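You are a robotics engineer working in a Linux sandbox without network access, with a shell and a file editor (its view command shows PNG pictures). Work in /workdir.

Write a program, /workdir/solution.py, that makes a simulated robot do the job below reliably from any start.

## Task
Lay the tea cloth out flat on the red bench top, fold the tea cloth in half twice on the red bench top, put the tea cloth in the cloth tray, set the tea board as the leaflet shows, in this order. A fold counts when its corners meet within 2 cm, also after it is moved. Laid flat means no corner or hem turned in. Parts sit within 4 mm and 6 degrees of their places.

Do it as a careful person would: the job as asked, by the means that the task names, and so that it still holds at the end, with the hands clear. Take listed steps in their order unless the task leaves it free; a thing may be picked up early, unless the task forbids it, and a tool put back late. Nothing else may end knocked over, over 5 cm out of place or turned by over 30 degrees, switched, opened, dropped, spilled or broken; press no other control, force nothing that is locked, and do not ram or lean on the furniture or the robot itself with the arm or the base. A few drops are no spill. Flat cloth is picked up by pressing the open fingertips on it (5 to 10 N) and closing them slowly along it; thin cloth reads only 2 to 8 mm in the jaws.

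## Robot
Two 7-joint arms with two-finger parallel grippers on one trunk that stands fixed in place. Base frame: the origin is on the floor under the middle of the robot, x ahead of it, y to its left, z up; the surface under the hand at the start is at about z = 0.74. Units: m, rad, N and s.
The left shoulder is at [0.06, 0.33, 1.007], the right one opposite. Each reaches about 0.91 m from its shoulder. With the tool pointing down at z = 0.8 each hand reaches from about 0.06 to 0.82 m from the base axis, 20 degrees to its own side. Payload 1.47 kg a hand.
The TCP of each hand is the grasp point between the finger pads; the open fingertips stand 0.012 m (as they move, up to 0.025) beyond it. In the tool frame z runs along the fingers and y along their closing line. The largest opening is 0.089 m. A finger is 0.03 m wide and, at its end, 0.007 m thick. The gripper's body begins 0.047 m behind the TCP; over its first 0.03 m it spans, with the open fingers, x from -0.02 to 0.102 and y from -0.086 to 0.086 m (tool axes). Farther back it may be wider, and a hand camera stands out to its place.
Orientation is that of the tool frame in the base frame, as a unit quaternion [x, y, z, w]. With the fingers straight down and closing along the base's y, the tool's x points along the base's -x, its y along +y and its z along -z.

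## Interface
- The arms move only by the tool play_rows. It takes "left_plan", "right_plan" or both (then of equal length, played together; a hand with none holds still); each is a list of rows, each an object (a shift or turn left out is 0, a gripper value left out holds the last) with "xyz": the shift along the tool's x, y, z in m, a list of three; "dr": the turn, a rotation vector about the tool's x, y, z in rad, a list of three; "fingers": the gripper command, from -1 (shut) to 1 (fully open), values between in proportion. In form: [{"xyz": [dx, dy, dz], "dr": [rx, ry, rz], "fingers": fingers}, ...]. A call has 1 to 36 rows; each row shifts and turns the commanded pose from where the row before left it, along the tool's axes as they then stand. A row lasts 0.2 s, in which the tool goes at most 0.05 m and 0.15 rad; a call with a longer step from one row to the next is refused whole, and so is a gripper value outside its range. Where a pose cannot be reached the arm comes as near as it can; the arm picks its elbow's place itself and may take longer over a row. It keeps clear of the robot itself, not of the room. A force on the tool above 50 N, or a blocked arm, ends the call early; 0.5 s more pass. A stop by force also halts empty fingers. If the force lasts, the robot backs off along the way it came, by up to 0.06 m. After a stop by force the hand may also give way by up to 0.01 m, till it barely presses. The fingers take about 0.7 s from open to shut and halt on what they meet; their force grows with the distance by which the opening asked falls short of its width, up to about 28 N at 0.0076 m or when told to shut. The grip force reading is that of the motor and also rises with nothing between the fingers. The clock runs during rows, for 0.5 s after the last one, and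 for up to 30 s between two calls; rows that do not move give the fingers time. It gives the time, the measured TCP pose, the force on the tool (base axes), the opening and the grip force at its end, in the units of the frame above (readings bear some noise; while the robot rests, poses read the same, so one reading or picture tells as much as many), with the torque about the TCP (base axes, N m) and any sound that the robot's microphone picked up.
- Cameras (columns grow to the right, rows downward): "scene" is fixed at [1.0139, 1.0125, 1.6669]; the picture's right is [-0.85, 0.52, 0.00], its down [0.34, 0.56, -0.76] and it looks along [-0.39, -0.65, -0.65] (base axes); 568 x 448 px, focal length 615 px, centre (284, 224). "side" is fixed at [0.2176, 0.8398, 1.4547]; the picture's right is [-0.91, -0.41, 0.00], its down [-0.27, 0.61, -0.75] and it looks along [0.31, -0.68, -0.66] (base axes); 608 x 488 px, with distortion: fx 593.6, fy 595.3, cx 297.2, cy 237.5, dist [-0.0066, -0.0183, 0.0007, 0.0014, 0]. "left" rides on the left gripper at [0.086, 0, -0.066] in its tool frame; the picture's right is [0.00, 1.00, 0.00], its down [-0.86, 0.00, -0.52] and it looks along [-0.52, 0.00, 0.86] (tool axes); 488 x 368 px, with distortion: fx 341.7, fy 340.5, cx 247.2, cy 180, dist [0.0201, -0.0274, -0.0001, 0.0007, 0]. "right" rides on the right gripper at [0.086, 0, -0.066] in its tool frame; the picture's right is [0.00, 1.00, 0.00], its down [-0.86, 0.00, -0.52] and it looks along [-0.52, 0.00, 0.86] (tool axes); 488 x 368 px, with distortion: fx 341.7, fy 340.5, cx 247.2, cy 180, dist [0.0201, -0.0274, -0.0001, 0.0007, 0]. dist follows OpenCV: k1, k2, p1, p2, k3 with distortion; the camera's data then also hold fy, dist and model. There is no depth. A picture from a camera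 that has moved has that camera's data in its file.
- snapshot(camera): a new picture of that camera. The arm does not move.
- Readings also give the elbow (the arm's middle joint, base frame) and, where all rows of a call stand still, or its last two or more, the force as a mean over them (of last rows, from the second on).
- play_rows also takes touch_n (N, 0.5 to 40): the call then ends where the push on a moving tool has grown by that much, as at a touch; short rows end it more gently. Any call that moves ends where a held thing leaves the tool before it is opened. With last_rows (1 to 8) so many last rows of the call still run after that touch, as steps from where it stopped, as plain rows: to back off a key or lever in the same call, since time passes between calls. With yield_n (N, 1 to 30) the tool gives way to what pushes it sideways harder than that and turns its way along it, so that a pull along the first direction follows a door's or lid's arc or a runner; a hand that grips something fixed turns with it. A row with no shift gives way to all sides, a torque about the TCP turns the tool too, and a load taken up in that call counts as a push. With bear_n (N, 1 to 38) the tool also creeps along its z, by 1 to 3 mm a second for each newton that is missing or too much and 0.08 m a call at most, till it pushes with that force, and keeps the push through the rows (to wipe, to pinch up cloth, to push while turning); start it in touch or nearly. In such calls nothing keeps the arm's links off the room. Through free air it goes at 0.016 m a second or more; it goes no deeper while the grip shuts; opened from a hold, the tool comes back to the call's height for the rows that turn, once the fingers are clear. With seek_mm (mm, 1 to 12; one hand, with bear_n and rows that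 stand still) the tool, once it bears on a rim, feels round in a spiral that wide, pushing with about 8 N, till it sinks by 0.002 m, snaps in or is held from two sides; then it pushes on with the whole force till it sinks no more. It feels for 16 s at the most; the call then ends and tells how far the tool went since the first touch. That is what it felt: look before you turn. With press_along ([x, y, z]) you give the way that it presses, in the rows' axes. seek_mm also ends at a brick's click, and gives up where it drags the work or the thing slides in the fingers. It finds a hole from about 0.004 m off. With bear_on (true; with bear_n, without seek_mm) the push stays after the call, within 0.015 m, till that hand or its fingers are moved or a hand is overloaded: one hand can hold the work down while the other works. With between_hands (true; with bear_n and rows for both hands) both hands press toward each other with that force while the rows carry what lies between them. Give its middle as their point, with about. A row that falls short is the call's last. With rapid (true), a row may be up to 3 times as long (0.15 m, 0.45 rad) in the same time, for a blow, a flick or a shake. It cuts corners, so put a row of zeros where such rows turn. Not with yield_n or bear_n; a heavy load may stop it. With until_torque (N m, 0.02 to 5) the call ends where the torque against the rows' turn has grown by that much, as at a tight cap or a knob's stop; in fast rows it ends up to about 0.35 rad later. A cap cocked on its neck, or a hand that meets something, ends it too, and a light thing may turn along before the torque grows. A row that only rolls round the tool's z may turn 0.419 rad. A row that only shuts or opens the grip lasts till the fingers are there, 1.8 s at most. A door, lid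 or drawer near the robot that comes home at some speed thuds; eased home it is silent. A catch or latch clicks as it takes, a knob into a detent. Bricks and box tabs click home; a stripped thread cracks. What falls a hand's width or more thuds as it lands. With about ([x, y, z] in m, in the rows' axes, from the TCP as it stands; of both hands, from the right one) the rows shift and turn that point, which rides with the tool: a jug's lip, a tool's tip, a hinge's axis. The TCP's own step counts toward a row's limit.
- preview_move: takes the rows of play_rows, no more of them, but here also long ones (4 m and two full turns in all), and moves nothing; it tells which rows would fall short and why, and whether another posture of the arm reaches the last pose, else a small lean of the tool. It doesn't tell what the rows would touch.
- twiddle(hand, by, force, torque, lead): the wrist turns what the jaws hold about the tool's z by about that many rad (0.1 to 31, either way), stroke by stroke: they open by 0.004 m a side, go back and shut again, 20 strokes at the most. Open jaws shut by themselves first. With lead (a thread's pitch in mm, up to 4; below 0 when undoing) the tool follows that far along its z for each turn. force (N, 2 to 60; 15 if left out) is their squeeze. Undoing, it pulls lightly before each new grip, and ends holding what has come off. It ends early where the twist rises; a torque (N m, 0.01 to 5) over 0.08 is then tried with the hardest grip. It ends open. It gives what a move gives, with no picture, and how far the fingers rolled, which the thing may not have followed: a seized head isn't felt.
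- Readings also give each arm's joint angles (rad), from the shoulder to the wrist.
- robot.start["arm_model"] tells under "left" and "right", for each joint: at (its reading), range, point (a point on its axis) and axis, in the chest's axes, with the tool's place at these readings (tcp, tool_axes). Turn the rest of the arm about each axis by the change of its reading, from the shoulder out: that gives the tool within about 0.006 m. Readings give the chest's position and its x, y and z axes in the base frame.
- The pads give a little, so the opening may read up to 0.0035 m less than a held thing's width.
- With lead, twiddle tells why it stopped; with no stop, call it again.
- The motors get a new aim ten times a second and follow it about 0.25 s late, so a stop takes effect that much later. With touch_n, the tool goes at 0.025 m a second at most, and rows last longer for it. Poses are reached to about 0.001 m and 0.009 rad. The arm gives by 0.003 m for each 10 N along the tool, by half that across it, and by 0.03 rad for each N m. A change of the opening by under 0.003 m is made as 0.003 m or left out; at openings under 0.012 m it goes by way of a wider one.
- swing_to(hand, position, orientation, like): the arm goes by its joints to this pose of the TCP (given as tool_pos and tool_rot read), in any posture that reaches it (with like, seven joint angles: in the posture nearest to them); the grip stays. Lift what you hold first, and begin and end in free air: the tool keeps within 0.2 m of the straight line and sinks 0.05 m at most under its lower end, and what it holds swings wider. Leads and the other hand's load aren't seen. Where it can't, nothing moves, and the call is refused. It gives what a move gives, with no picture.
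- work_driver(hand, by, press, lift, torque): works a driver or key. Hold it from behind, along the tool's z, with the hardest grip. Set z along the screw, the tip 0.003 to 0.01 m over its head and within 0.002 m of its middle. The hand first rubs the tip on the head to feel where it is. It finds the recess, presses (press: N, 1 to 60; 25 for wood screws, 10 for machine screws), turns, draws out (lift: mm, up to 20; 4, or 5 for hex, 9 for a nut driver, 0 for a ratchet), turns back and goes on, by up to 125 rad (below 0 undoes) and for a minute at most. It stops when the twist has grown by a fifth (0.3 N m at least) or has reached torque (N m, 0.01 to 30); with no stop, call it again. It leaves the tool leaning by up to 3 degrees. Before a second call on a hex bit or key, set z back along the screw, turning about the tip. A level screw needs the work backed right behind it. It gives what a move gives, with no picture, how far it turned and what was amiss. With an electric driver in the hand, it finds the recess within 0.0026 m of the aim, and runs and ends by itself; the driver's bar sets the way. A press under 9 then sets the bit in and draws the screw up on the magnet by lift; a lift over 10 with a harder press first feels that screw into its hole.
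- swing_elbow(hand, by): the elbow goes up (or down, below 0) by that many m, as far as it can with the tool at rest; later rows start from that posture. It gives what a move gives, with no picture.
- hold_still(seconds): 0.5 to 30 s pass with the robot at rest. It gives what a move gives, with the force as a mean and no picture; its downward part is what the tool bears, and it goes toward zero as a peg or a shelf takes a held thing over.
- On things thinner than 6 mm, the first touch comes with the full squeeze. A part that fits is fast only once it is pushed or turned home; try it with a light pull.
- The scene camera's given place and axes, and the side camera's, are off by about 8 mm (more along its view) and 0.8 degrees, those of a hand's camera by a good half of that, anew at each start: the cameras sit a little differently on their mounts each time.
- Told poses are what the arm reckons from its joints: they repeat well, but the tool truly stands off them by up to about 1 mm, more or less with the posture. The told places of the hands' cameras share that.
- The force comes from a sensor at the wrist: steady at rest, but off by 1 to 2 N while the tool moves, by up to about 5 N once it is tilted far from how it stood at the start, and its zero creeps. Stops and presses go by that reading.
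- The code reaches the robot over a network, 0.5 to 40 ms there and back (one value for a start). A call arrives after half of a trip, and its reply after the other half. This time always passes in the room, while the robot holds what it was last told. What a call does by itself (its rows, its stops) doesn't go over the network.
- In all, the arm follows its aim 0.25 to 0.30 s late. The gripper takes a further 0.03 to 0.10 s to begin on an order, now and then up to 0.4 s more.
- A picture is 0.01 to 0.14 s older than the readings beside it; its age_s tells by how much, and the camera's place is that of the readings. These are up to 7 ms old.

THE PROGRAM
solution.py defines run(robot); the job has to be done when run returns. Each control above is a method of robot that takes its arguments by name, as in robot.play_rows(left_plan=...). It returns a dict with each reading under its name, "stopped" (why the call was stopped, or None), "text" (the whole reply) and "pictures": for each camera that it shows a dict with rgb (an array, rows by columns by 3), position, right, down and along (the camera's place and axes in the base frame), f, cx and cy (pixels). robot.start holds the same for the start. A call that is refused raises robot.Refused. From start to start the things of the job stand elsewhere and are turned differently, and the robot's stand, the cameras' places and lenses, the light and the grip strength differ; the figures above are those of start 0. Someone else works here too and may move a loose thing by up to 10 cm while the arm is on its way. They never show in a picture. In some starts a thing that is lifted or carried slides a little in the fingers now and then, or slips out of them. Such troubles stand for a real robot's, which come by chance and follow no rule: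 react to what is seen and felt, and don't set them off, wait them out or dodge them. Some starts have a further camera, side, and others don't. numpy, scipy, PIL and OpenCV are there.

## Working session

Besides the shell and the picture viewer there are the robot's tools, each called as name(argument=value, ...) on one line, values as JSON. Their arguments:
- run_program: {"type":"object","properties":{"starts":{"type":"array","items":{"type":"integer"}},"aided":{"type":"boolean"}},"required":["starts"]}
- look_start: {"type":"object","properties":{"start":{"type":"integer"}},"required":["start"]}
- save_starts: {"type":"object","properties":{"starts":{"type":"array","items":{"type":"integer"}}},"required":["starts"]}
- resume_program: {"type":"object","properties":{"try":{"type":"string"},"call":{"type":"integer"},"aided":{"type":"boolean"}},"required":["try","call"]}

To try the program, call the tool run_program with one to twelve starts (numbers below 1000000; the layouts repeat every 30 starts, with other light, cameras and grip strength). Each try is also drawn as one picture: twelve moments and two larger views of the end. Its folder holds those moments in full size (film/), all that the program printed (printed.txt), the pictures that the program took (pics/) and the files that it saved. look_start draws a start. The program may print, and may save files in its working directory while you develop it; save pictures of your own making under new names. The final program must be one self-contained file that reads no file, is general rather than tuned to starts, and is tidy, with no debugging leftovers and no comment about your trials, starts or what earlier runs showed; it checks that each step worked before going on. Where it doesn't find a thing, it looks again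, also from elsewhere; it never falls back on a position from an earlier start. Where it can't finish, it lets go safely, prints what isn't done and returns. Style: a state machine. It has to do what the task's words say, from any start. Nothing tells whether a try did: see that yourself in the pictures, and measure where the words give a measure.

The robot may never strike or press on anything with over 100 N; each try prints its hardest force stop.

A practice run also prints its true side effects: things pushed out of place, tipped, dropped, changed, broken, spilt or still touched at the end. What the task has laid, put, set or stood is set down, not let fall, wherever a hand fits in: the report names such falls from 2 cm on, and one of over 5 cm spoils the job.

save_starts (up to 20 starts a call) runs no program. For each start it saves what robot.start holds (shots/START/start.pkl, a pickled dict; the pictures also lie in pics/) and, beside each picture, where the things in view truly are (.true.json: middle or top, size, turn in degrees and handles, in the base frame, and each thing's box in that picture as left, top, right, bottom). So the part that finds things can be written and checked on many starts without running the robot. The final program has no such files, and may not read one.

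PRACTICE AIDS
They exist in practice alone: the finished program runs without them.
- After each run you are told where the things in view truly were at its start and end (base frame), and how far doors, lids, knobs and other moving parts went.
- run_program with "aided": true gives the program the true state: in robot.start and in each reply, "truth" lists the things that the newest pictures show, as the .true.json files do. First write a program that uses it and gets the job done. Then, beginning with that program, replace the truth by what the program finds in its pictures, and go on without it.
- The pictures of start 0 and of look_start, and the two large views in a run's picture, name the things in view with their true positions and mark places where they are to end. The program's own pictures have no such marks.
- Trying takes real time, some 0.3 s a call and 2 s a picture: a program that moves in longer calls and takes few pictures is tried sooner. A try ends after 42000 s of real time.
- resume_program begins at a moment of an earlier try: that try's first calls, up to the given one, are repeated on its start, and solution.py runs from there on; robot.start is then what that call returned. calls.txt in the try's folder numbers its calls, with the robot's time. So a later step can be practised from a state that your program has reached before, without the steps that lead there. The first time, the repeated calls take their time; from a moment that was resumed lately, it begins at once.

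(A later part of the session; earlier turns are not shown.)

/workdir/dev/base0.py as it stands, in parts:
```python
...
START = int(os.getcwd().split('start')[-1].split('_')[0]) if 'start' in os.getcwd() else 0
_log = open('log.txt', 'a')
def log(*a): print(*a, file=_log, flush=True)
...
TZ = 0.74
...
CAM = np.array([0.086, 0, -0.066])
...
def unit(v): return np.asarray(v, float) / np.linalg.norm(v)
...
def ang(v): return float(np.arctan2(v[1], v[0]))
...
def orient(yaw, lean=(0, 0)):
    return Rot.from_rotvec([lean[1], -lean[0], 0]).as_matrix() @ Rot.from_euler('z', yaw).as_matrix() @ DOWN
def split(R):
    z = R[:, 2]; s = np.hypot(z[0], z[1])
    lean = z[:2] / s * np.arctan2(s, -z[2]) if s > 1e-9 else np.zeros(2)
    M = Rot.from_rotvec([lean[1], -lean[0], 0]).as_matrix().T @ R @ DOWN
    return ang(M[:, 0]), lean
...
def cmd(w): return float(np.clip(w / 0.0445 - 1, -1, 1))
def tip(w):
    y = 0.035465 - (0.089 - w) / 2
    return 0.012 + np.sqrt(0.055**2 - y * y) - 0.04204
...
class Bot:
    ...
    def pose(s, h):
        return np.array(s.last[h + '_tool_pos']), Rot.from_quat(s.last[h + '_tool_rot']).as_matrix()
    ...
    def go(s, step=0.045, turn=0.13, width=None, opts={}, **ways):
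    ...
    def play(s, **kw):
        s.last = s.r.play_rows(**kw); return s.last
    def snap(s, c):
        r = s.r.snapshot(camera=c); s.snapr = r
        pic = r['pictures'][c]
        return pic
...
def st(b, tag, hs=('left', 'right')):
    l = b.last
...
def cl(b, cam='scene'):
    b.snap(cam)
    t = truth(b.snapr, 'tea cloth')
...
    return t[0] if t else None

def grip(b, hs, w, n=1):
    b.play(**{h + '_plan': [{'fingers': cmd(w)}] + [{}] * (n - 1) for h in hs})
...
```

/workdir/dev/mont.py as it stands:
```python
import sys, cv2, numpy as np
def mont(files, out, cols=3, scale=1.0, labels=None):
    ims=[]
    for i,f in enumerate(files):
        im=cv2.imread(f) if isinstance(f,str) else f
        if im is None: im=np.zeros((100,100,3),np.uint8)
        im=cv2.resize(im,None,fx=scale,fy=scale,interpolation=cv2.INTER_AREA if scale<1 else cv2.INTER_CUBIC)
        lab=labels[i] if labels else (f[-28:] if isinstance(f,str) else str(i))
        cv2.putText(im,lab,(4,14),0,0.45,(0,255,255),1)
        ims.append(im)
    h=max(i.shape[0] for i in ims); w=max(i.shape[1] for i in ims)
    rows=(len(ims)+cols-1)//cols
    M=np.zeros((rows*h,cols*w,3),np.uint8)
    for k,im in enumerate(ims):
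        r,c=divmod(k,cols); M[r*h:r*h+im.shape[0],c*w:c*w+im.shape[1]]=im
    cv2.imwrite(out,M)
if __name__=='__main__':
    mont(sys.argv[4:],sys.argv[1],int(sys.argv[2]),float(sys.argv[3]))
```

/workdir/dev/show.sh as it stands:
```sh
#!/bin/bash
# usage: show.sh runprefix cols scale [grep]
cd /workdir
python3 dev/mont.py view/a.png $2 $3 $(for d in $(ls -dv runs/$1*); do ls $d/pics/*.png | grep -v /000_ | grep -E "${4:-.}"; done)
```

```bash
cd /workdir; for d in runs/010*; do echo $d; grep -v joints $d/log.txt | cut -c1-200; done; dev/show.sh 010 6 0.55 | grep -v xx
```

```text
runs/010_start24
   cloth {'top_z': .798 'own_corners': [[.513 .101 .743] [.565 .016 .741] [.672 .115 .75] [.677 .09 .741]] 'lies_open': .28}
touch 0.03 10 bear t 31.7 | r [.5857 .0452 .7686] F[.0 -.3 .7] w.03 g.1 stopped in row 4 (ri
 mid t 33.9 | r [.5862 .0488 .7681] F[-.9 1.5 8.8] w.0143 g1.1 
 shut t 35.3 | r [.5868 .048 .7671] F[-1.5 .8 1.1] w.0 g17.0 
  SHORT right 0.008769264507357499
 up t 36.3 | r [.5848 .0453 .784] F[.1 -.2 -.2] w.0 g16.3 
   cloth {'top_z': .798 'own_corners': [[.514 .096 .743] [.582 .004 .741] [.674 .115 .75] [.685 .09 .741]] 'lies_open': .29}
   cloth {'top_z': .798 'own_corners': [[.512 .11 .743] [.568 .012 .741] [.671 .116 .75] [.684 .09 .741]] 'lies_open': .29}
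touch 0.05 7 bear t 42.7 | r [.596 .0485 .7667] F[.5 -.1 1.4] w.0501 g.2 stopped in row 4 (ri
 mid t 45.5 | r [.5956 .0509 .7681] F[-1.8 -.2 7.0] w.0123 g1.6 
 shut t 46.9 | r [.5958 .0507 .7674] F[-1.8 .4 6.4] w.0 g16.1 
 up t 47.9 | r [.5952 .0486 .7879] F[-.1 -.4 .2] w.0 g16.1 
   cloth {'top_z': .798 'own_corners': [[.518 .089 .741] [.595 -.003 .741] [.675 .115 .75] [.688 .091 .741]] 'lies_open': .29}
   cloth {'top_z': .798 'own_corners': [[.507 .113 .741] [.57 .01 .741] [.667 .117 .749] [.683 .091 .741]] 'lies_open': .29}
touch 0.03 8 pos t 54.1 | r [.5914 .0383 .7674] F[.5 -.2 1.2] w.03 g.1 stopped in row 5 (ri
 press t 54.9 | r [.591 .0381 .7672] F[.4 .0 2.8] w.03 g.3 
 press t 55.7 | r [.5913 .0382 .767] F[-.7 -.6 6.0] w.0305 g.4 
 press t 56.5 | r [.5913 .0382 .767] F[-.3 -.4 5.5] w.0305 g1.0 
 mid t 57.9 | r [.5904 .0392 .7675] F[-.9 .8 5.8] w.0171 g.5 
 shut t 59.3 | r [.5906 .0388 .7664] F[-.9 -.4 5.3] w.0 g16.1 
 up t 60.3 | r [.5907 .0373 .7874] F[.1 -.3 -.1] w.0 g16.5 
   cloth {'top_z': .798 'own_corners': [[.512 .099 .741] [.583 .001 .741] [.669 .117 .749] [.684 .091 .741]] 'lies_open': .29}
   cloth {'top_z': .798 'own_corners': [[.509 .116 .741] [.568 .011 .741] [.666 .118 .749] [.683 .091 .741]] 'lies_open': .29}
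touch 0.04 8 pos t 66.5 | r [.5893 .0393 .7672] F[.1 .2 1.1] w.04 g.1 stopped in row 4 (ri
 press t 67.3 | r [.5893 .0393 .7669] F[.5 .1 2.8] w.04 g.3 
 press t 68.1 | r [.5896 .0393 .7668] F[-.1 -.5 5.6] w.0403 g.1 
 press t 68.9 | r [.5896 .0394 .7668] F[-.7 -.9 6.0] w.0403 g.9 
 mid t 70.8 | r [.5889 .0413 .7679] F[-1.6 .5 6.8] w.0165 g.7 
 shut t 71.8 | r [.5895 .0411 .7669] F[-.7 1.1 5.8] w.0 g15.4 
 up t 72.8 | r [.5889 .0389 .787] F[-.1 .1 .0] w.0 g14.8 
   cloth {'top_z': .798 'own_corners': [[.515 .097 .741] [.589 -.001 .741] [.671 .117 .749] [.684 .091 .741]] 'lies_open': .29}
   cloth {'top_z': .798 'own_corners': [[.509 .117 .741] [.569 .01 .741] [.667 .117 .749] [.683 .091 .741]] 'lies_open': .29}
touch 0.03 14 pos t 79.1 | r [.5909 .0381 .7676] F[.0 -.2 .8] w.03 g.2 stopped in row 4 (ri
 press t 79.9 | r [.5907 .0379 .7672] F[-.6 -.8 5.2] w.03 g.3 
 press t 80.7 | r [.5911 .0384 .767] F[-2.3 -1.8 8.3] w.0305 g1.0 
 press t 81.4 | r [.5913 .0393 .7666] F[-2.6 -1.7 1.4] w.0308 g1.5 
 mid t 82.6 | r [.5913 .0413 .7671] F[-3.2 -.1 1.8] w.0171 g1.6 
 shut t 84.0 | r [.5911 .041 .7661] F[-2.3 1.3 9.6] w.0 g16.2 
  SHORT right 0.00890505474435727
 up t 85.0 | r [.5899 .0375 .783] F[-.1 -.3 -.2] w.0 g16.5 
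   cloth {'top_z': .798 'own_corners': [[.513 .102 .741] [.582 .001 .741] [.669 .117 .749] [.685 .092 .741]] 'lies_open': .29}
```

View /workdir/view/a.png

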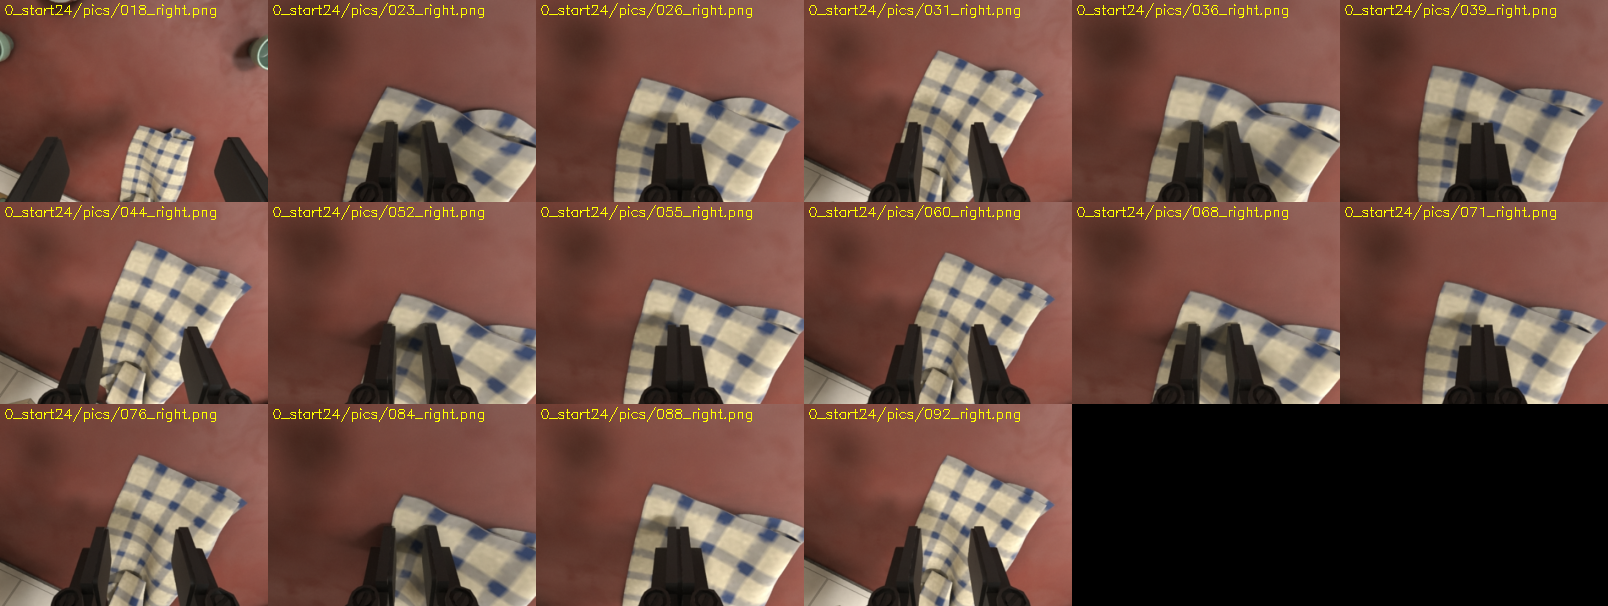

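```bash
cd /workdir
cat > dev/e6.py <<'E'
def load(b, h, t0):
    R = b.pose(h)[1]; F = np.array(b.last.get(h + '_mean force', b.last[h + '_ft_force'])) - t0[0]; T = R.T @ (np.array(b.last[h + '_torque']) - t0[1])
    Fl = R.T @ F
    tx = T[0] + 0.0245 * Fl[1]
    log('    F', Fl.round(1), 'T', T.round(2), 'tx %.3f' % tx, 'lean', split(R)[1].round(3), 'z', b.pose(h)[0][2], 'w', b.last[h + '_width'], 't', b.last['time'])
    return -Fl[2], tx
def run(robot):
    b = Bot(robot); h = 'right'
    C = np.array(cl(b, 'right')['own_corners'])
    for w, force, mode in ((0.035, 8, 'yield'), (0.035, 8, 'torque'), (0.07, 9, 'plain')):
        log(mode)
        d = unit([0.45, 0.9]); p = C[1, :2] + d * (0.035 if w < 0.045 else 0.06)
        R = orient(ang(d))
        b.go(right=[([*p, 0.80], R), ([*p, TZ + tip(w) + 0.008], R)], width=w)
        t0 = np.array(b.last[h + '_ft_force']), np.array(b.last[h + '_torque'])
        b.play(right_plan=[{'xyz': [0, 0, 0.003]}] * 10, touch_n=3)
        steps = [v for v in np.arange(w - 0.006, 0.0125, -0.006)]
        opt = {}
        b.play(right_plan=[{}] * 3, bear_n=force, bear_on=True); F, tx = load(b, h, t0)
        if mode == 'yield':
            opt = dict(yield_n=1)
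            try:
                b.play(right_plan=[{}] * 8, bear_n=force, **opt); load(b, h, t0)
            except robot.Refused as e:
                log(e); opt = {}
        if mode == 'torque':
            for i in range(6):
                e = tx / max(F, 2) / (w / 2 + 0.0035)
                if abs(e) < 0.35: break
                b.play(right_plan=[{'dr': [0.02 * np.clip(e, -1, 1), 0, 0]}] + [{}] * 2, bear_n=force, bear_on=True, about=[0, 0, 0.0245]); F, tx = load(b, h, t0)
        b.play(right_plan=[{'fingers': cmd(v)} for v in steps], bear_n=force, **opt); load(b, h, t0); b.snap('right')
        b.play(right_plan=[{'fingers': -1}], bear_n=force); load(b, h, t0)
        b.go(right=(b.pose('right')[0] + [0, 0, 0.025], None), step=0.0125); st(b, ' up', ['right']); cl(b, 'right')
        b.go(right=([*p, TZ + tip(0) + 0.005], None), step=0.0125)
        grip(b, ['right'], w)
        b.go(right=([*p, 0.82], None), step=0.02)
        C = np.array(cl(b, 'right')['own_corners'])
E
cat dev/base0.py dev/e6.py > solution.py
```

```text
(no output)
```

resume_program(try="runs/009_start24", call=12, aided=true)

```text
start 24: the program ran to its end; ended at 79 s after 40 calls; force stops 0; side effects: tc cloth is still touched; picture: runs/011_start24/film.png
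truly, at the start (base frame, m): tea cloth middle [0.564, 0.074, 0.756], its own corners [[0.572, 0.166, 0.745], [0.509, 0.107, 0.742], [0.489, 0.039, 0.751], [0.618, 0.04, 0.741]], 25% lying open; red bench top top [0.675, 0.08, 0.74], turned -90.0 degrees; tray top [0.604, 0.427, 0.745], turned -98.0 degrees; tea board middle [0.38, 0.402, 0.751], turned -89.0 degrees; brewing pot middle [0.358, -0.353, 0.771], turned -105.0 degrees; leaf caddy middle [0.76, -0.22, 0.772], turned 23.0 degrees; tasting cup middle [0.332, 0.196, 0.759], turned 97.0 degrees; tasting cup middle [0.605, -0.215, 0.759], turned 14.0 degrees; tasting cup middle [0.357, 0.045, 0.759], turned -95.0 degrees; tasting cup middle [0.635, -0.443, 0.759], turned -17.0 degrees; tea strainer middle [0.478, -0.196, 0.762], turned -110.0 degrees; pot lid middle [0.369, -0.26, 0.755], turned 165.0 degrees; cloth tray middle [0.604, 0.427, 0.749], turned -98.0 degrees
truly, at the end (base frame, m): tea cloth middle [0.637, 0.129, 0.756], its own corners [[0.517, 0.093, 0.741], [0.565, 0.013, 0.741], [0.661, 0.116, 0.752], [0.688, 0.092, 0.741]], 27% lying open; red bench top top [0.675, 0.08, 0.74], turned -90.0 degrees; tea board middle [0.38, 0.402, 0.751], turned -89.0 degrees; brewing pot middle [0.358, -0.353, 0.771], turned -105.0 degrees; leaf caddy middle [0.76, -0.22, 0.772], turned 23.0 degrees; tasting cup middle [0.332, 0.196, 0.759], turned 97.0 degrees; tasting cup middle [0.605, -0.215, 0.759], turned 14.0 degrees; tasting cup middle [0.357, 0.045, 0.759], turned -95.0 degrees; tasting cup middle [0.635, -0.443, 0.759], turned -17.0 degrees; tea strainer middle [0.478, -0.196, 0.762], turned -110.0 degrees; pot lid middle [0.369, -0.26, 0.755], turned 165.0 degrees; leaflet middle [0.875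, 0.063, 0.873], turned -81.0 degrees; cloth tray middle [0.604, 0.427, 0.749], turned -98.0 degrees
```

```bash
cd /workdir; for d in runs/011*; do echo $d; grep -v joints $d/log.txt | cut -c1-200; done; dev/show.sh 011 5 0.55 | grep -v xx
```

```text
runs/011_start24
   cloth {'top_z': .798 'own_corners': [[.513 .101 .743] [.565 .016 .741] [.672 .115 .75] [.677 .09 .741]] 'lies_open': .28}
yield
    F [ 0.5 -0.6 -4.6] T [-0.25  0.04 -0.03] tx -0.264 lean [0.002 0.004] z 0.7679 w 0.0353 t 32.9
    F [ 0.7  0.1 -6.9] T [-0.14 -0.02 -0.01] tx -0.139 lean [-0.013  0.018] z 0.7672 w 0.0353 t 35.1
    F [ 0.7  1.8 -8. ] T [-0.19  0.02 -0.01] tx -0.149 lean [-0.023  0.026] z 0.7677 w 0.0157 t 36.9
    F [-0.5  1.4 -7.4] T [-0.07 -0.05 -0.  ] tx -0.033 lean [-0.018  0.029] z 0.7674 w 0.0 t 42.5
 up t 43.5 | r [.5788 .0489 .7863] F[.4 -.3 .1] w.0 g8.5 
   cloth {'top_z': .798 'own_corners': [[.517 .096 .75] [.577 .004 .741] [.669 .116 .749] [.684 .09 .741]] 'lies_open': .28}
   cloth {'top_z': .798 'own_corners': [[.51 .11 .744] [.562 .01 .741] [.667 .116 .75] [.682 .09 .741]] 'lies_open': .29}
torque
    F [ 0.3  0.1 -5.9] T [-0.18  0.01 -0.05] tx -0.182 lean [-0.001  0.009] z 0.7672 w 0.0353 t 50.5
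    F [ 1.1  0.4 -8.1] T [-0.14 -0.01 -0.04] tx -0.129 lean [-0.017  0.016] z 0.7668 w 0.0353 t 51.7
    F [ 0.6  1.1 -7.7] T [-0.07 -0.01 -0.03] tx -0.045 lean [-0.032  0.018] z 0.7669 w 0.0353 t 52.9
    F [ 0.  2. -9.] T [-0.14 -0.06 -0.03] tx -0.093 lean [-0.032  0.02 ] z 0.7677 w 0.016 t 54.5
    F [ 0.4  2.4 -9.2] T [-0.08 -0.   -0.03] tx -0.022 lean [-0.026  0.019] z 0.7671 w 0.0 t 55.9
 up t 56.9 | r [.5786 .0421 .7862] F[.0 -.4 .0] w.0 g16.1 
   cloth {'top_z': .798 'own_corners': [[.519 .097 .75] [.576 .002 .741] [.669 .115 .749] [.684 .091 .741]] 'lies_open': .28}
   cloth {'top_z': .798 'own_corners': [[.513 .109 .744] [.563 .008 .741] [.667 .116 .749] [.684 .091 .741]] 'lies_open': .29}
plain
    F [ 0.8  0.5 -5.3] T [-0.36  0.04 -0.05] tx -0.350 lean [-0.001  0.009] z 0.7618 w 0.0711 t 64.1
    F [  0.1   2.4 -10.2] T [-0.21  0.01 -0.02] tx -0.147 lean [0.005 0.003] z 0.7688 w 0.0148 t 68.1
    F [ 0.8  2.2 -9.4] T [-0.13  0.01 -0.01] tx -0.075 lean [0.004 0.005] z 0.7684 w 0.0059 t 73.7
 up t 75.3 | r [.5905 .0608 .7871] F[-.3 .1 .0] w.0025 g19.5 
   cloth {'top_z': .798 'own_corners': [[.532 .077 .744] [.578 .017 .766] [.66 .112 .758] [.686 .092 .742]] 'lies_open': .23}
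   cloth {'top_z': .798 'own_corners': [[.517 .093 .741] [.565 .013 .741] [.661 .116 .752] [.688 .092 .741]] 'lies_open': .27}
```

View /workdir/view/a.png

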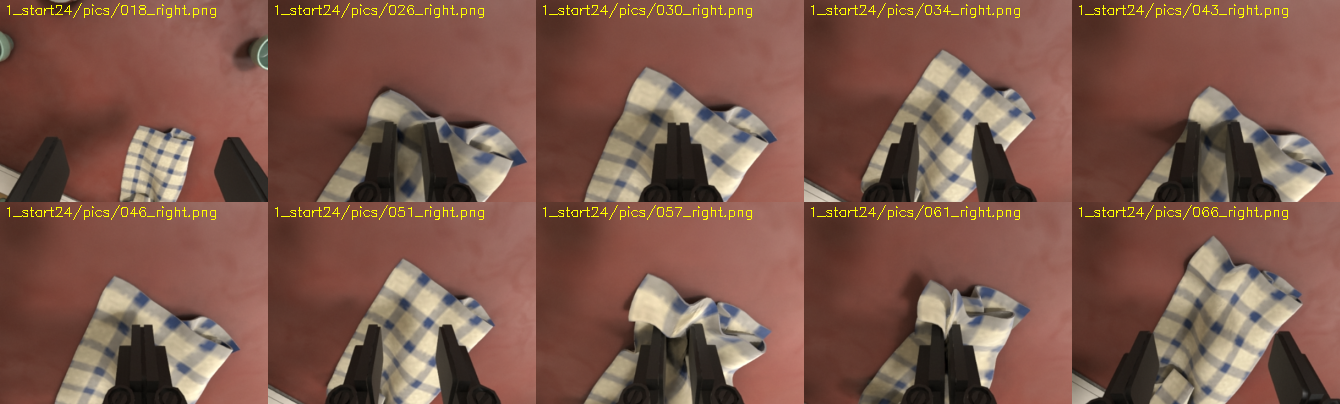

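```bash
cd /workdir
cat > dev/vis0.py <<'E'
class View:
    def __init__(s, pic, width=None, fix=None):
        s.rgb = pic['rgb']; s.h, s.w = s.rgb.shape[:2]
        s.R = np.array([pic['right'], pic['down'], pic['along']], float).T
        s.p = np.array(pic['position'], float)
        s.K = np.array([[pic['f'], 0, pic['cx']], [0, pic.get('fy', pic['f']), pic['cy']], [0, 0, 1.]])
        s.dist = np.array(pic.get('dist', np.zeros(5)), float)
        s.valid = np.full((s.h, s.w), 255, np.uint8)
        if width is not None:
            s.mask_fingers(width)
        if fix is not None:
            s.p = s.p + s.R @ fix[:3]; s.R = s.R @ Rot.from_rotvec(fix[3:]).as_matrix()
    def mask_fingers(s, width):
        axes = np.array([[0, 1, 0], [-0.855, 0, -0.518], [-0.518, 0, 0.855]])
        for sg in (-1, 1):
            pts = [[x, sg * (width / 2 + y), z] for x in (-0.021, 0.021) for y, z in ((-0.006, tip(width) + 0.006), (0.014, tip(width) + 0.006), (-0.006, -0.05), (0.04, -0.05))]
            px = s.pixels((np.array(pts) - CAM) @ axes.T)
            cv2.fillConvexPoly(s.valid, cv2.convexHull(px.astype(np.int32)), 0)
    def pixels(s, c):
        z = np.maximum(c[..., 2], 1e-3); x, y = c[..., 0] / z, c[..., 1] / z
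        r = np.minimum(x * x + y * y, 1.2); k1, k2, p1, p2, k3 = s.dist
        g = 1 + r * (k1 + r * (k2 + r * k3))
        u = x * g + 2 * p1 * x * y + p2 * (r + 2 * x * x); v = y * g + p1 * (r + 2 * y * y) + 2 * p2 * x * y
        return np.stack([s.K[0, 0] * u + s.K[0, 2], s.K[1, 1] * v + s.K[1, 2]], -1)
    def project(s, P):
        return s.pixels((np.asarray(P, float) - s.p) @ s.R)
    def ground(s, px, z):
        px = np.asarray(px, float)
        n = cv2.undistortPoints(px.reshape(-1, 1, 2), s.K, s.dist).reshape(-1, 2)
        d = np.c_[n, np.ones(len(n))] @ s.R.T
        return (s.p + d * ((z - s.p[2]) / d[:, 2])[:, None]).reshape(px.shape[:-1] + (3,))
    def ortho(s, origin, shape, res, z):
        y, x = np.mgrid[:shape[0], :shape[1]]
        px = s.project(np.stack([origin[0] + x * res, origin[1] + y * res, np.full(shape, z)], -1)).astype(np.float32)
        return cv2.remap(s.rgb, px, None, cv2.INTER_LINEAR), cv2.remap(s.valid, px, None, cv2.INTER_NEAREST) > 0
def chroma(rgb, blur=0.8):
    f = np.log(cv2.GaussianBlur(rgb.astype(np.float32), (0, 0), blur) + 6)
    return f[..., 1] - f[..., 0], f[..., 2] - f[..., 1], f.mean(-1)
E
cat > dev/t1.py <<'E'
import glob,sys
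exec(open('/workdir/dev/base0.py').read().replace("open('log.txt', 'a')","sys.stdout")); exec(open('/workdir/dev/vis0.py').read())
sys.path.insert(0,'/workdir/dev'); from mont import mont
ims=[]
for s in range(30):
    d=pickle.load(open(f'/workdir/shots/{s}/start.pkl','rb'))
    row=[]
    for h in ('left','right'):
        v=View(d['pictures'][h],0.089); T=json.load(open(f'/workdir/shots/{s}/pics/000_{h}.true.json'))['things']
        u,w,l=chroma(v.rgb); ok=v.valid>0
        red=ok&(u<-0.3)&(w>-0.3); u0,w0,l0=[np.median(a[red]) for a in(u,w,l)]
        out=f'{s}{h[0]} tab {u0:.2f} {w0:.2f} {l0:.1f} (u98 {np.percentile(u[red],99)-u0:.2f})'
        for t in T:
            if t['name'] in('tea cloth','tea board','cloth tray','leaf caddy'):
                c=np.array(t['centre']); c[2]=t.get('foot_top_z',[0,.76])[1]; x,y=v.project(c).astype(int); r=6 if 'cad' in t['name'] else 18
                if r<x<v.w-r and r<y<v.h-r and ok[y-r:y+r,x-r:x+r].all():
                    f=lambda a:'%.2f..%.2f'%tuple(np.percentile(a[y-r:y+r,x-r:x+r],[5,95]))
                    out+=f" |{t['name'].split()[1]} {f(u-u0)} {f(w-w0)}"
        if s%3==0: print(out)
        if s<2:
            im=v.rgb[...,::-1].copy(); im[~ok]=im[~ok]//2+60; ims.append(im)
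mont(ims,'/workdir/view/a.png',4,0.7)
E
python3 dev/t1.py
```

```text
0l tab -0.59 -0.19 4.3 (u98 0.14) |board 0.34..0.37 -0.29..-0.24 |tray 0.18..0.22 -0.25..-0.19
0r tab -0.63 -0.20 4.4 (u98 0.20) |caddy -0.04..-0.01 -0.37..-0.32
3l tab -0.57 -0.21 4.2 (u98 0.14) |board 0.34..0.37 -0.30..-0.24
3r tab -0.59 -0.22 4.1 (u98 0.20) |caddy -0.06..-0.04 -0.41..-0.38
6l tab -0.54 -0.17 4.4 (u98 0.18) |board 0.32..0.36 -0.33..-0.26
6r tab -0.53 -0.15 4.4 (u98 0.16)
9l tab -0.56 -0.16 4.3 (u98 0.21) |board 0.34..0.37 -0.29..-0.24 |tray 0.18..0.21 -0.25..-0.18
9r tab -0.55 -0.16 4.3 (u98 0.17) |cloth 0.45..0.55 -0.02..0.25 |caddy -0.08..-0.06 -0.43..-0.39
12l tab -0.53 -0.15 4.4 (u98 0.16) |board 0.35..0.38 -0.28..-0.23 |caddy -0.03..-0.01 -0.33..-0.31
12r tab -0.56 -0.25 4.4 (u98 0.16)
15l tab -0.46 -0.12 4.3 (u98 0.12) |cloth 0.46..0.53 -0.02..0.14 |tray 0.18..0.22 -0.21..-0.16
15r tab -0.51 -0.15 4.4 (u98 0.15) |cloth 0.44..0.52 -0.06..0.15
18l tab -0.61 -0.23 4.4 (u98 0.14) |board 0.33..0.36 -0.31..-0.26 |tray 0.17..0.21 -0.26..-0.20
18r tab -0.57 -0.21 4.4 (u98 0.14) |cloth 0.45..0.49 -0.02..0.13
21l tab -0.56 -0.18 4.5 (u98 0.17) |cloth 0.48..0.53 -0.00..0.15 |tray 0.18..0.21 -0.24..-0.18
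21r tab -0.53 -0.16 4.6 (u98 0.12) |cloth 0.45..0.51 -0.03..0.17 |caddy -0.07..-0.05 -0.42..-0.39
24l tab -0.54 -0.15 4.3 (u98 0.19) |cloth 0.43..0.49 -0.04..0.09
24r tab -0.53 -0.16 4.6 (u98 0.12) |cloth 0.45..0.52 -0.03..0.20 |caddy -0.04..-0.00 -0.36..-0.19
27l tab -0.52 -0.18 4.4 (u98 0.14) |cloth 0.46..0.52 -0.03..0.16 |board 0.34..0.37 -0.27..-0.22 |tray 0.18..0.23 -0.24..-0.17
27r tab -0.41 -0.11 4.4 (u98 0.09) |cloth 0.43..0.59 -0.05..0.30 |caddy -0.07..-0.05 -0.38..-0.34
```

View /workdir/view/a.png

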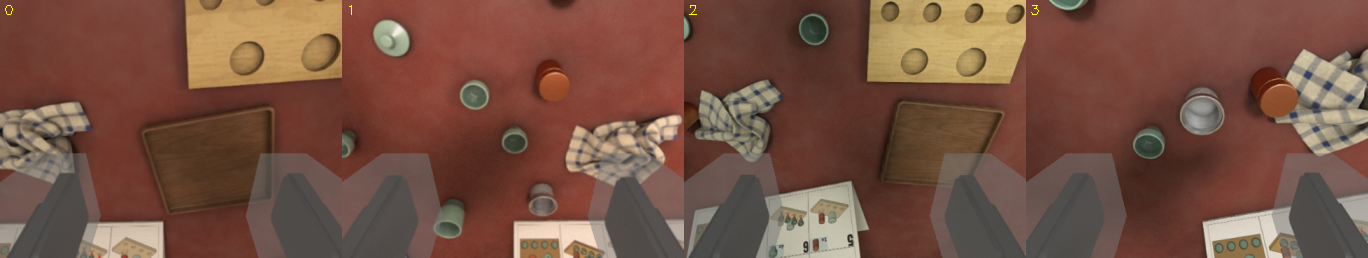

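```bash
cd /workdir && ls -la . dev runs && cat dev/base0.py
```

```text
.:
total 48
drwxr-xr-x  8 agent agent 4096 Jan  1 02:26 .
drwxr-xr-x 22 root  root  4096 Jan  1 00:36 ..
drwxr-xr-x  2 agent agent 4096 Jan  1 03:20 dev
drwxr-xr-x  2 agent agent 4096 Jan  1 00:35 pics
drwxr-xr-x 20 agent agent 4096 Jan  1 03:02 runs
drwxr-xr-x 32 agent agent 4096 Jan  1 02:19 shots
-rw-r--r--  1 agent agent 8663 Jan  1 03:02 solution.py
drwxr-xr-x  3 agent agent 4096 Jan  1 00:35 start0
drwxr-xr-x  2 agent agent 4096 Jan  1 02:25 view

dev:
total 56
drwxr-xr-x 2 agent agent 4096 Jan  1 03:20 .
drwxr-xr-x 8 agent agent 4096 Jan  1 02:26 ..
-rw-r--r-- 1 agent agent 6489 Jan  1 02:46 base0.py
-rw-r--r-- 1 agent agent  910 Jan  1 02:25 e1.py
-rw-r--r-- 1 agent agent 1045 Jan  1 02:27 e2.py
-rw-r--r-- 1 agent agent 1654 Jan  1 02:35 e3.py
-rw-r--r-- 1 agent agent 1988 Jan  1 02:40 e4.py
-rw-r--r-- 1 agent agent 2311 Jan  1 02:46 e5.py
-rw-r--r-- 1 agent agent 2174 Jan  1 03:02 e6.py
-rw-r--r-- 1 agent agent  874 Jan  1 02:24 mont.py
-rwxr-xr-x 1 agent agent  200 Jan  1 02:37 show.sh
-rw-r--r-- 1 agent agent 1308 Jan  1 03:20 t1.py
-rw-r--r-- 1 agent agent 2351 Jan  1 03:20 vis0.py

runs:
total 80
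drwxr-xr-x 20 agent agent 4096 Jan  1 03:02 .
drwxr-xr-x  8 agent agent 4096 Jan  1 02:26 ..
drwxr-xr-x  4 agent agent 4096 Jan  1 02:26 003_start0
drwxr-xr-x  4 agent agent 4096 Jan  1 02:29 004_start24
drwxr-xr-x  4 agent agent 4096 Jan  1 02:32 005_start1
drwxr-xr-x  4 agent agent 4096 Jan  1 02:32 005_start2
drwxr-xr-x  4 agent agent 4096 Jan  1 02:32 005_start4
drwxr-xr-x  4 agent agent 4096 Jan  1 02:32 005_start5
drwxr-xr-x  4 agent agent 4096 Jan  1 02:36 006_start18
drwxr-xr-x  4 agent agent 4096 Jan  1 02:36 006_start7
drwxr-xr-x  4 agent agent 4096 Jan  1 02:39 007_start18
drwxr-xr-x  4 agent agent 4096 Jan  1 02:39 007_start48
drwxr-xr-x  4 agent agent 4096 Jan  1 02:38 007_start78
drwxr-xr-x  4 agent agent 4096 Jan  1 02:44 008_start14
drwxr-xr-x  4 agent agent 4096 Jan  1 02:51 009_start14
drwxr-xr-x  4 agent agent 4096 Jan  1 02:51 009_start24
drwxr-xr-x  4 agent agent 4096 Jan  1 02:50 009_start28
drwxr-xr-x  4 agent agent 4096 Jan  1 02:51 009_start54
drwxr-xr-x  4 agent agent 4096 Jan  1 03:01 010_start24
drwxr-xr-x  4 agent agent 4096 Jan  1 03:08 011_start24
import numpy as np, cv2, json, pickle, os, sys
from scipy.spatial.transform import Rotation as Rot
START = int(os.getcwd().split('start')[-1].split('_')[0]) if 'start' in os.getcwd() else 0
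_log = open('log.txt', 'a')
def log(*a): print(*a, file=_log, flush=True)
np.set_printoptions(precision=4, suppress=True, linewidth=200)
PI = np.pi
TZ = 0.74
DOWN = np.diag([-1., 1, -1])
CAM = np.array([0.086, 0, -0.066])
SH = {'left': np.array([0.06, 0.33, 1.007]), 'right': np.array([0.06, -0.33, 1.007])}
def wrap(a): return (a + PI) % (2 * PI) - PI
def unit(v): return np.asarray(v, float) / np.linalg.norm(v)
def dirn(a): return np.array([np.cos(a), np.sin(a)])
def ang(v): return float(np.arctan2(v[1], v[0]))
def az(h, p): return ang(np.asarray(p)[:2] - SH[h][:2])
def orient(yaw, lean=(0, 0)):
    return Rot.from_rotvec([lean[1], -lean[0], 0]).as_matrix() @ Rot.from_euler('z', yaw).as_matrix() @ DOWN
def split(R):
    z = R[:, 2]; s = np.hypot(z[0], z[1])
    lean = z[:2] / s * np.arctan2(s, -z[2]) if s > 1e-9 else np.zeros(2)
    M = Rot.from_rotvec([lean[1], -lean[0], 0]).as_matrix().T @ R @ DOWN
    return ang(M[:, 0]), lean
def unwrap(h, p, yaw):
    a = az(h, p) + PI
    return a + wrap(yaw - a)
def near_yaw(h, p, yaw):
    a = az(h, p) + PI
    return a + wrap(2 * (yaw - a)) / 2
def cmd(w): return float(np.clip(w / 0.0445 - 1, -1, 1))
def tip(w):
    y = 0.035465 - (0.089 - w) / 2
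    return 0.012 + np.sqrt(0.055**2 - y * y) - 0.04204
def look_pose(target, dist, yaw, tilt=0.545):
    R = orient(yaw, -tilt * dirn(yaw))
    along = R @ np.array([-0.518, 0, 0.855])
    return np.array(target) - along * dist - R @ CAM, R
class Bot:
    def __init__(s, robot):
        s.r = robot; s.last = robot.start
    def pose(s, h):
        return np.array(s.last[h + '_tool_pos']), Rot.from_quat(s.last[h + '_tool_rot']).as_matrix()
    def state(s, h, p, R):
        yaw, lean = split(R)
        return np.r_[p, unwrap(h, p, yaw), lean]
    def plans(s, ways, step, turn):
        S = {}
        for h, w in ways.items():
            p, R = s.pose(h); L = [s.state(h, p, R)]
            for q, Q in (w if isinstance(w, list) else [w]):
                R = R if Q is None else Q
                L.append(s.state(h, q, R))
            S[h] = np.array(L)
        n = 1
        for L in S.values():
            D = np.diff(L, axis=0)
            n = np.maximum(n, np.ceil(np.maximum(np.linalg.norm(D[:, :3], axis=1) / step, np.linalg.norm(D[:, 3:], axis=1) / turn) - 1e-6))
        out = {}
        for h, L in S.items():
            pts = np.vstack([L[:1]] + [np.linspace(L[i], L[i + 1], int(m) + 1)[1:] for i, m in enumerate(n)])
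            Rs = [orient(q[3], q[4:]) for q in pts]
            out[h] = [{'xyz': (Rs[i].T @ (pts[i + 1, :3] - pts[i, :3])).tolist(), 'dr': Rot.from_matrix(Rs[i].T @ Rs[i + 1]).as_rotvec().tolist()} for i in range(len(pts) - 1)]
        return out
    def go(s, step=0.045, turn=0.13, width=None, opts={}, **ways):
        plans = s.plans(ways, step, turn)
        if width is not None:
            for h in plans: plans[h][0]['fingers'] = cmd(width)
        n = len(next(iter(plans.values())))
        for i in range(0, n, 36):
            s.play(**{h + '_plan': p[i:i + 36] for h, p in plans.items()}, **opts)
            if s.last['stopped']: log('  stopped:', s.last['stopped']); break
        for h, w in ways.items():
            e = np.linalg.norm(s.pose(h)[0] - (w[-1] if isinstance(w, list) else w)[0])
            if e > 0.008 and not opts: log('  SHORT', h, e)
        return s.last
    def play(s, **kw):
        s.last = s.r.play_rows(**kw); return s.last
    def snap(s, c):
        r = s.r.snapshot(camera=c); s.snapr = r
        pic = r['pictures'][c]
        return pic
    def home(s):
        for h in ('left', 'right'):
            p, R = s.pose(h)
            q = np.array([0.42, 0.42 if h == 'left' else -0.3, 1.08]); a = az(h, q)
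            like = [a * (-1 if h == 'left' else 1), -0.3, 0, 2.0, 0, 1.4, 0]
            s.last = s.r.swing_to(hand=h, position=q.tolist(), orientation=Rot.from_matrix(orient(a + PI)).as_quat().tolist(), like=like)
def truth(rep, name):
    return [t for t in rep['truth'] if t['name'] == name]
def st(b, tag, hs=('left', 'right')):
    l = b.last
    log(tag, 't', l['time'], *[f"| {h[0]} {l[h+'_tool_pos']} F{l[h+'_ft_force']} w{l[h+'_width']} g{l[h+'_grasp_force']}".replace(', ', ' ').replace('0.', '.') for h in hs], (l['stopped'] or '')[:20])
def js(b):
    log('   joints', b.last['left_joint angles'], b.last['right_joint angles'])
def cl(b, cam='scene'):
    b.snap(cam)
    t = truth(b.snapr, 'tea cloth')
    if t: log('   cloth', str({k: v for k, v in t[0].items() if k not in ('name', 'box', 'corners', 'centre')}).replace(', ', ' ').replace('0.', '.'))
    return t[0] if t else None

def grip(b, hs, w, n=1):
    b.play(**{h + '_plan': [{'fingers': cmd(w)}] + [{}] * (n - 1) for h in hs})
def pinch(b, hs, w, force=7):
    for h in hs:
        b.play(**{h + '_plan': [{'xyz': [0, 0, 0.004]}] * 10}, touch_n=3)
    steps = [v for v in np.arange(w - 0.006, 0.0125, -0.006)] + [0]
    b.play(**{h + '_plan': [{}] * 2 + [{'fingers': cmd(v)} for v in steps] for h in hs}, bear_n=force)
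    st(b, 'pinch', hs)
def work_centre(T):
    pts = []
    for t in T:
        if t['name'] in ('tea cloth', 'red bench top', 'tray'): continue
        a = np.radians(t['yaw']); u, v = dirn(a), dirn(a + PI / 2)
        for i in np.linspace(-.5, .5, 9):
            for j in np.linspace(-.5, .5, 9):
                pts.append(np.array(t['centre'][:2]) + u * i * t['size'][0] + v * j * t['size'][1])
    pts = np.array(pts); x0 = truth({'truth': T}, 'red bench top')[0]['top'][0] - 0.395
    best = max((min(np.abs(pts - [x, y]).max(1).min(), x - x0 + 0.02) - 0.05 * abs(y) - 0.03 * x, x, y) for x in np.arange(0.38, 0.585, 0.01) for y in np.arange(-0.1, 0.16, 0.01))
    log('work', best)
    return np.array(best[1:])
def take(b, h, p, yaw, w=0.03, other={}):
    R = orient(yaw)
    b.go(**{h: [([*p, 0.87], R), ([*p, TZ + tip(w) + 0.012], R)]}, width=w)
    pinch(b, [h], w)
    b.go(**{h: (b.pose(h)[0] + [0, 0, 0.025], None)}, step=0.0125); grip(b, [h], 0); st(b, 'held', [h])
def stretch(b, most, n=1.5):
    l, r = b.pose('left')[0], b.pose('right')[0]; m = (l + r) / 2; u = unit(l - r)
    b.go(left=(m + u * most / 2, None), right=(m - u * most / 2, None), step=0.005, opts=dict(touch_n=n))
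    d = np.linalg.norm(b.pose('left')[0] - b.pose('right')[0]); st(b, 'stretch %.3f' % d)
    return d
```

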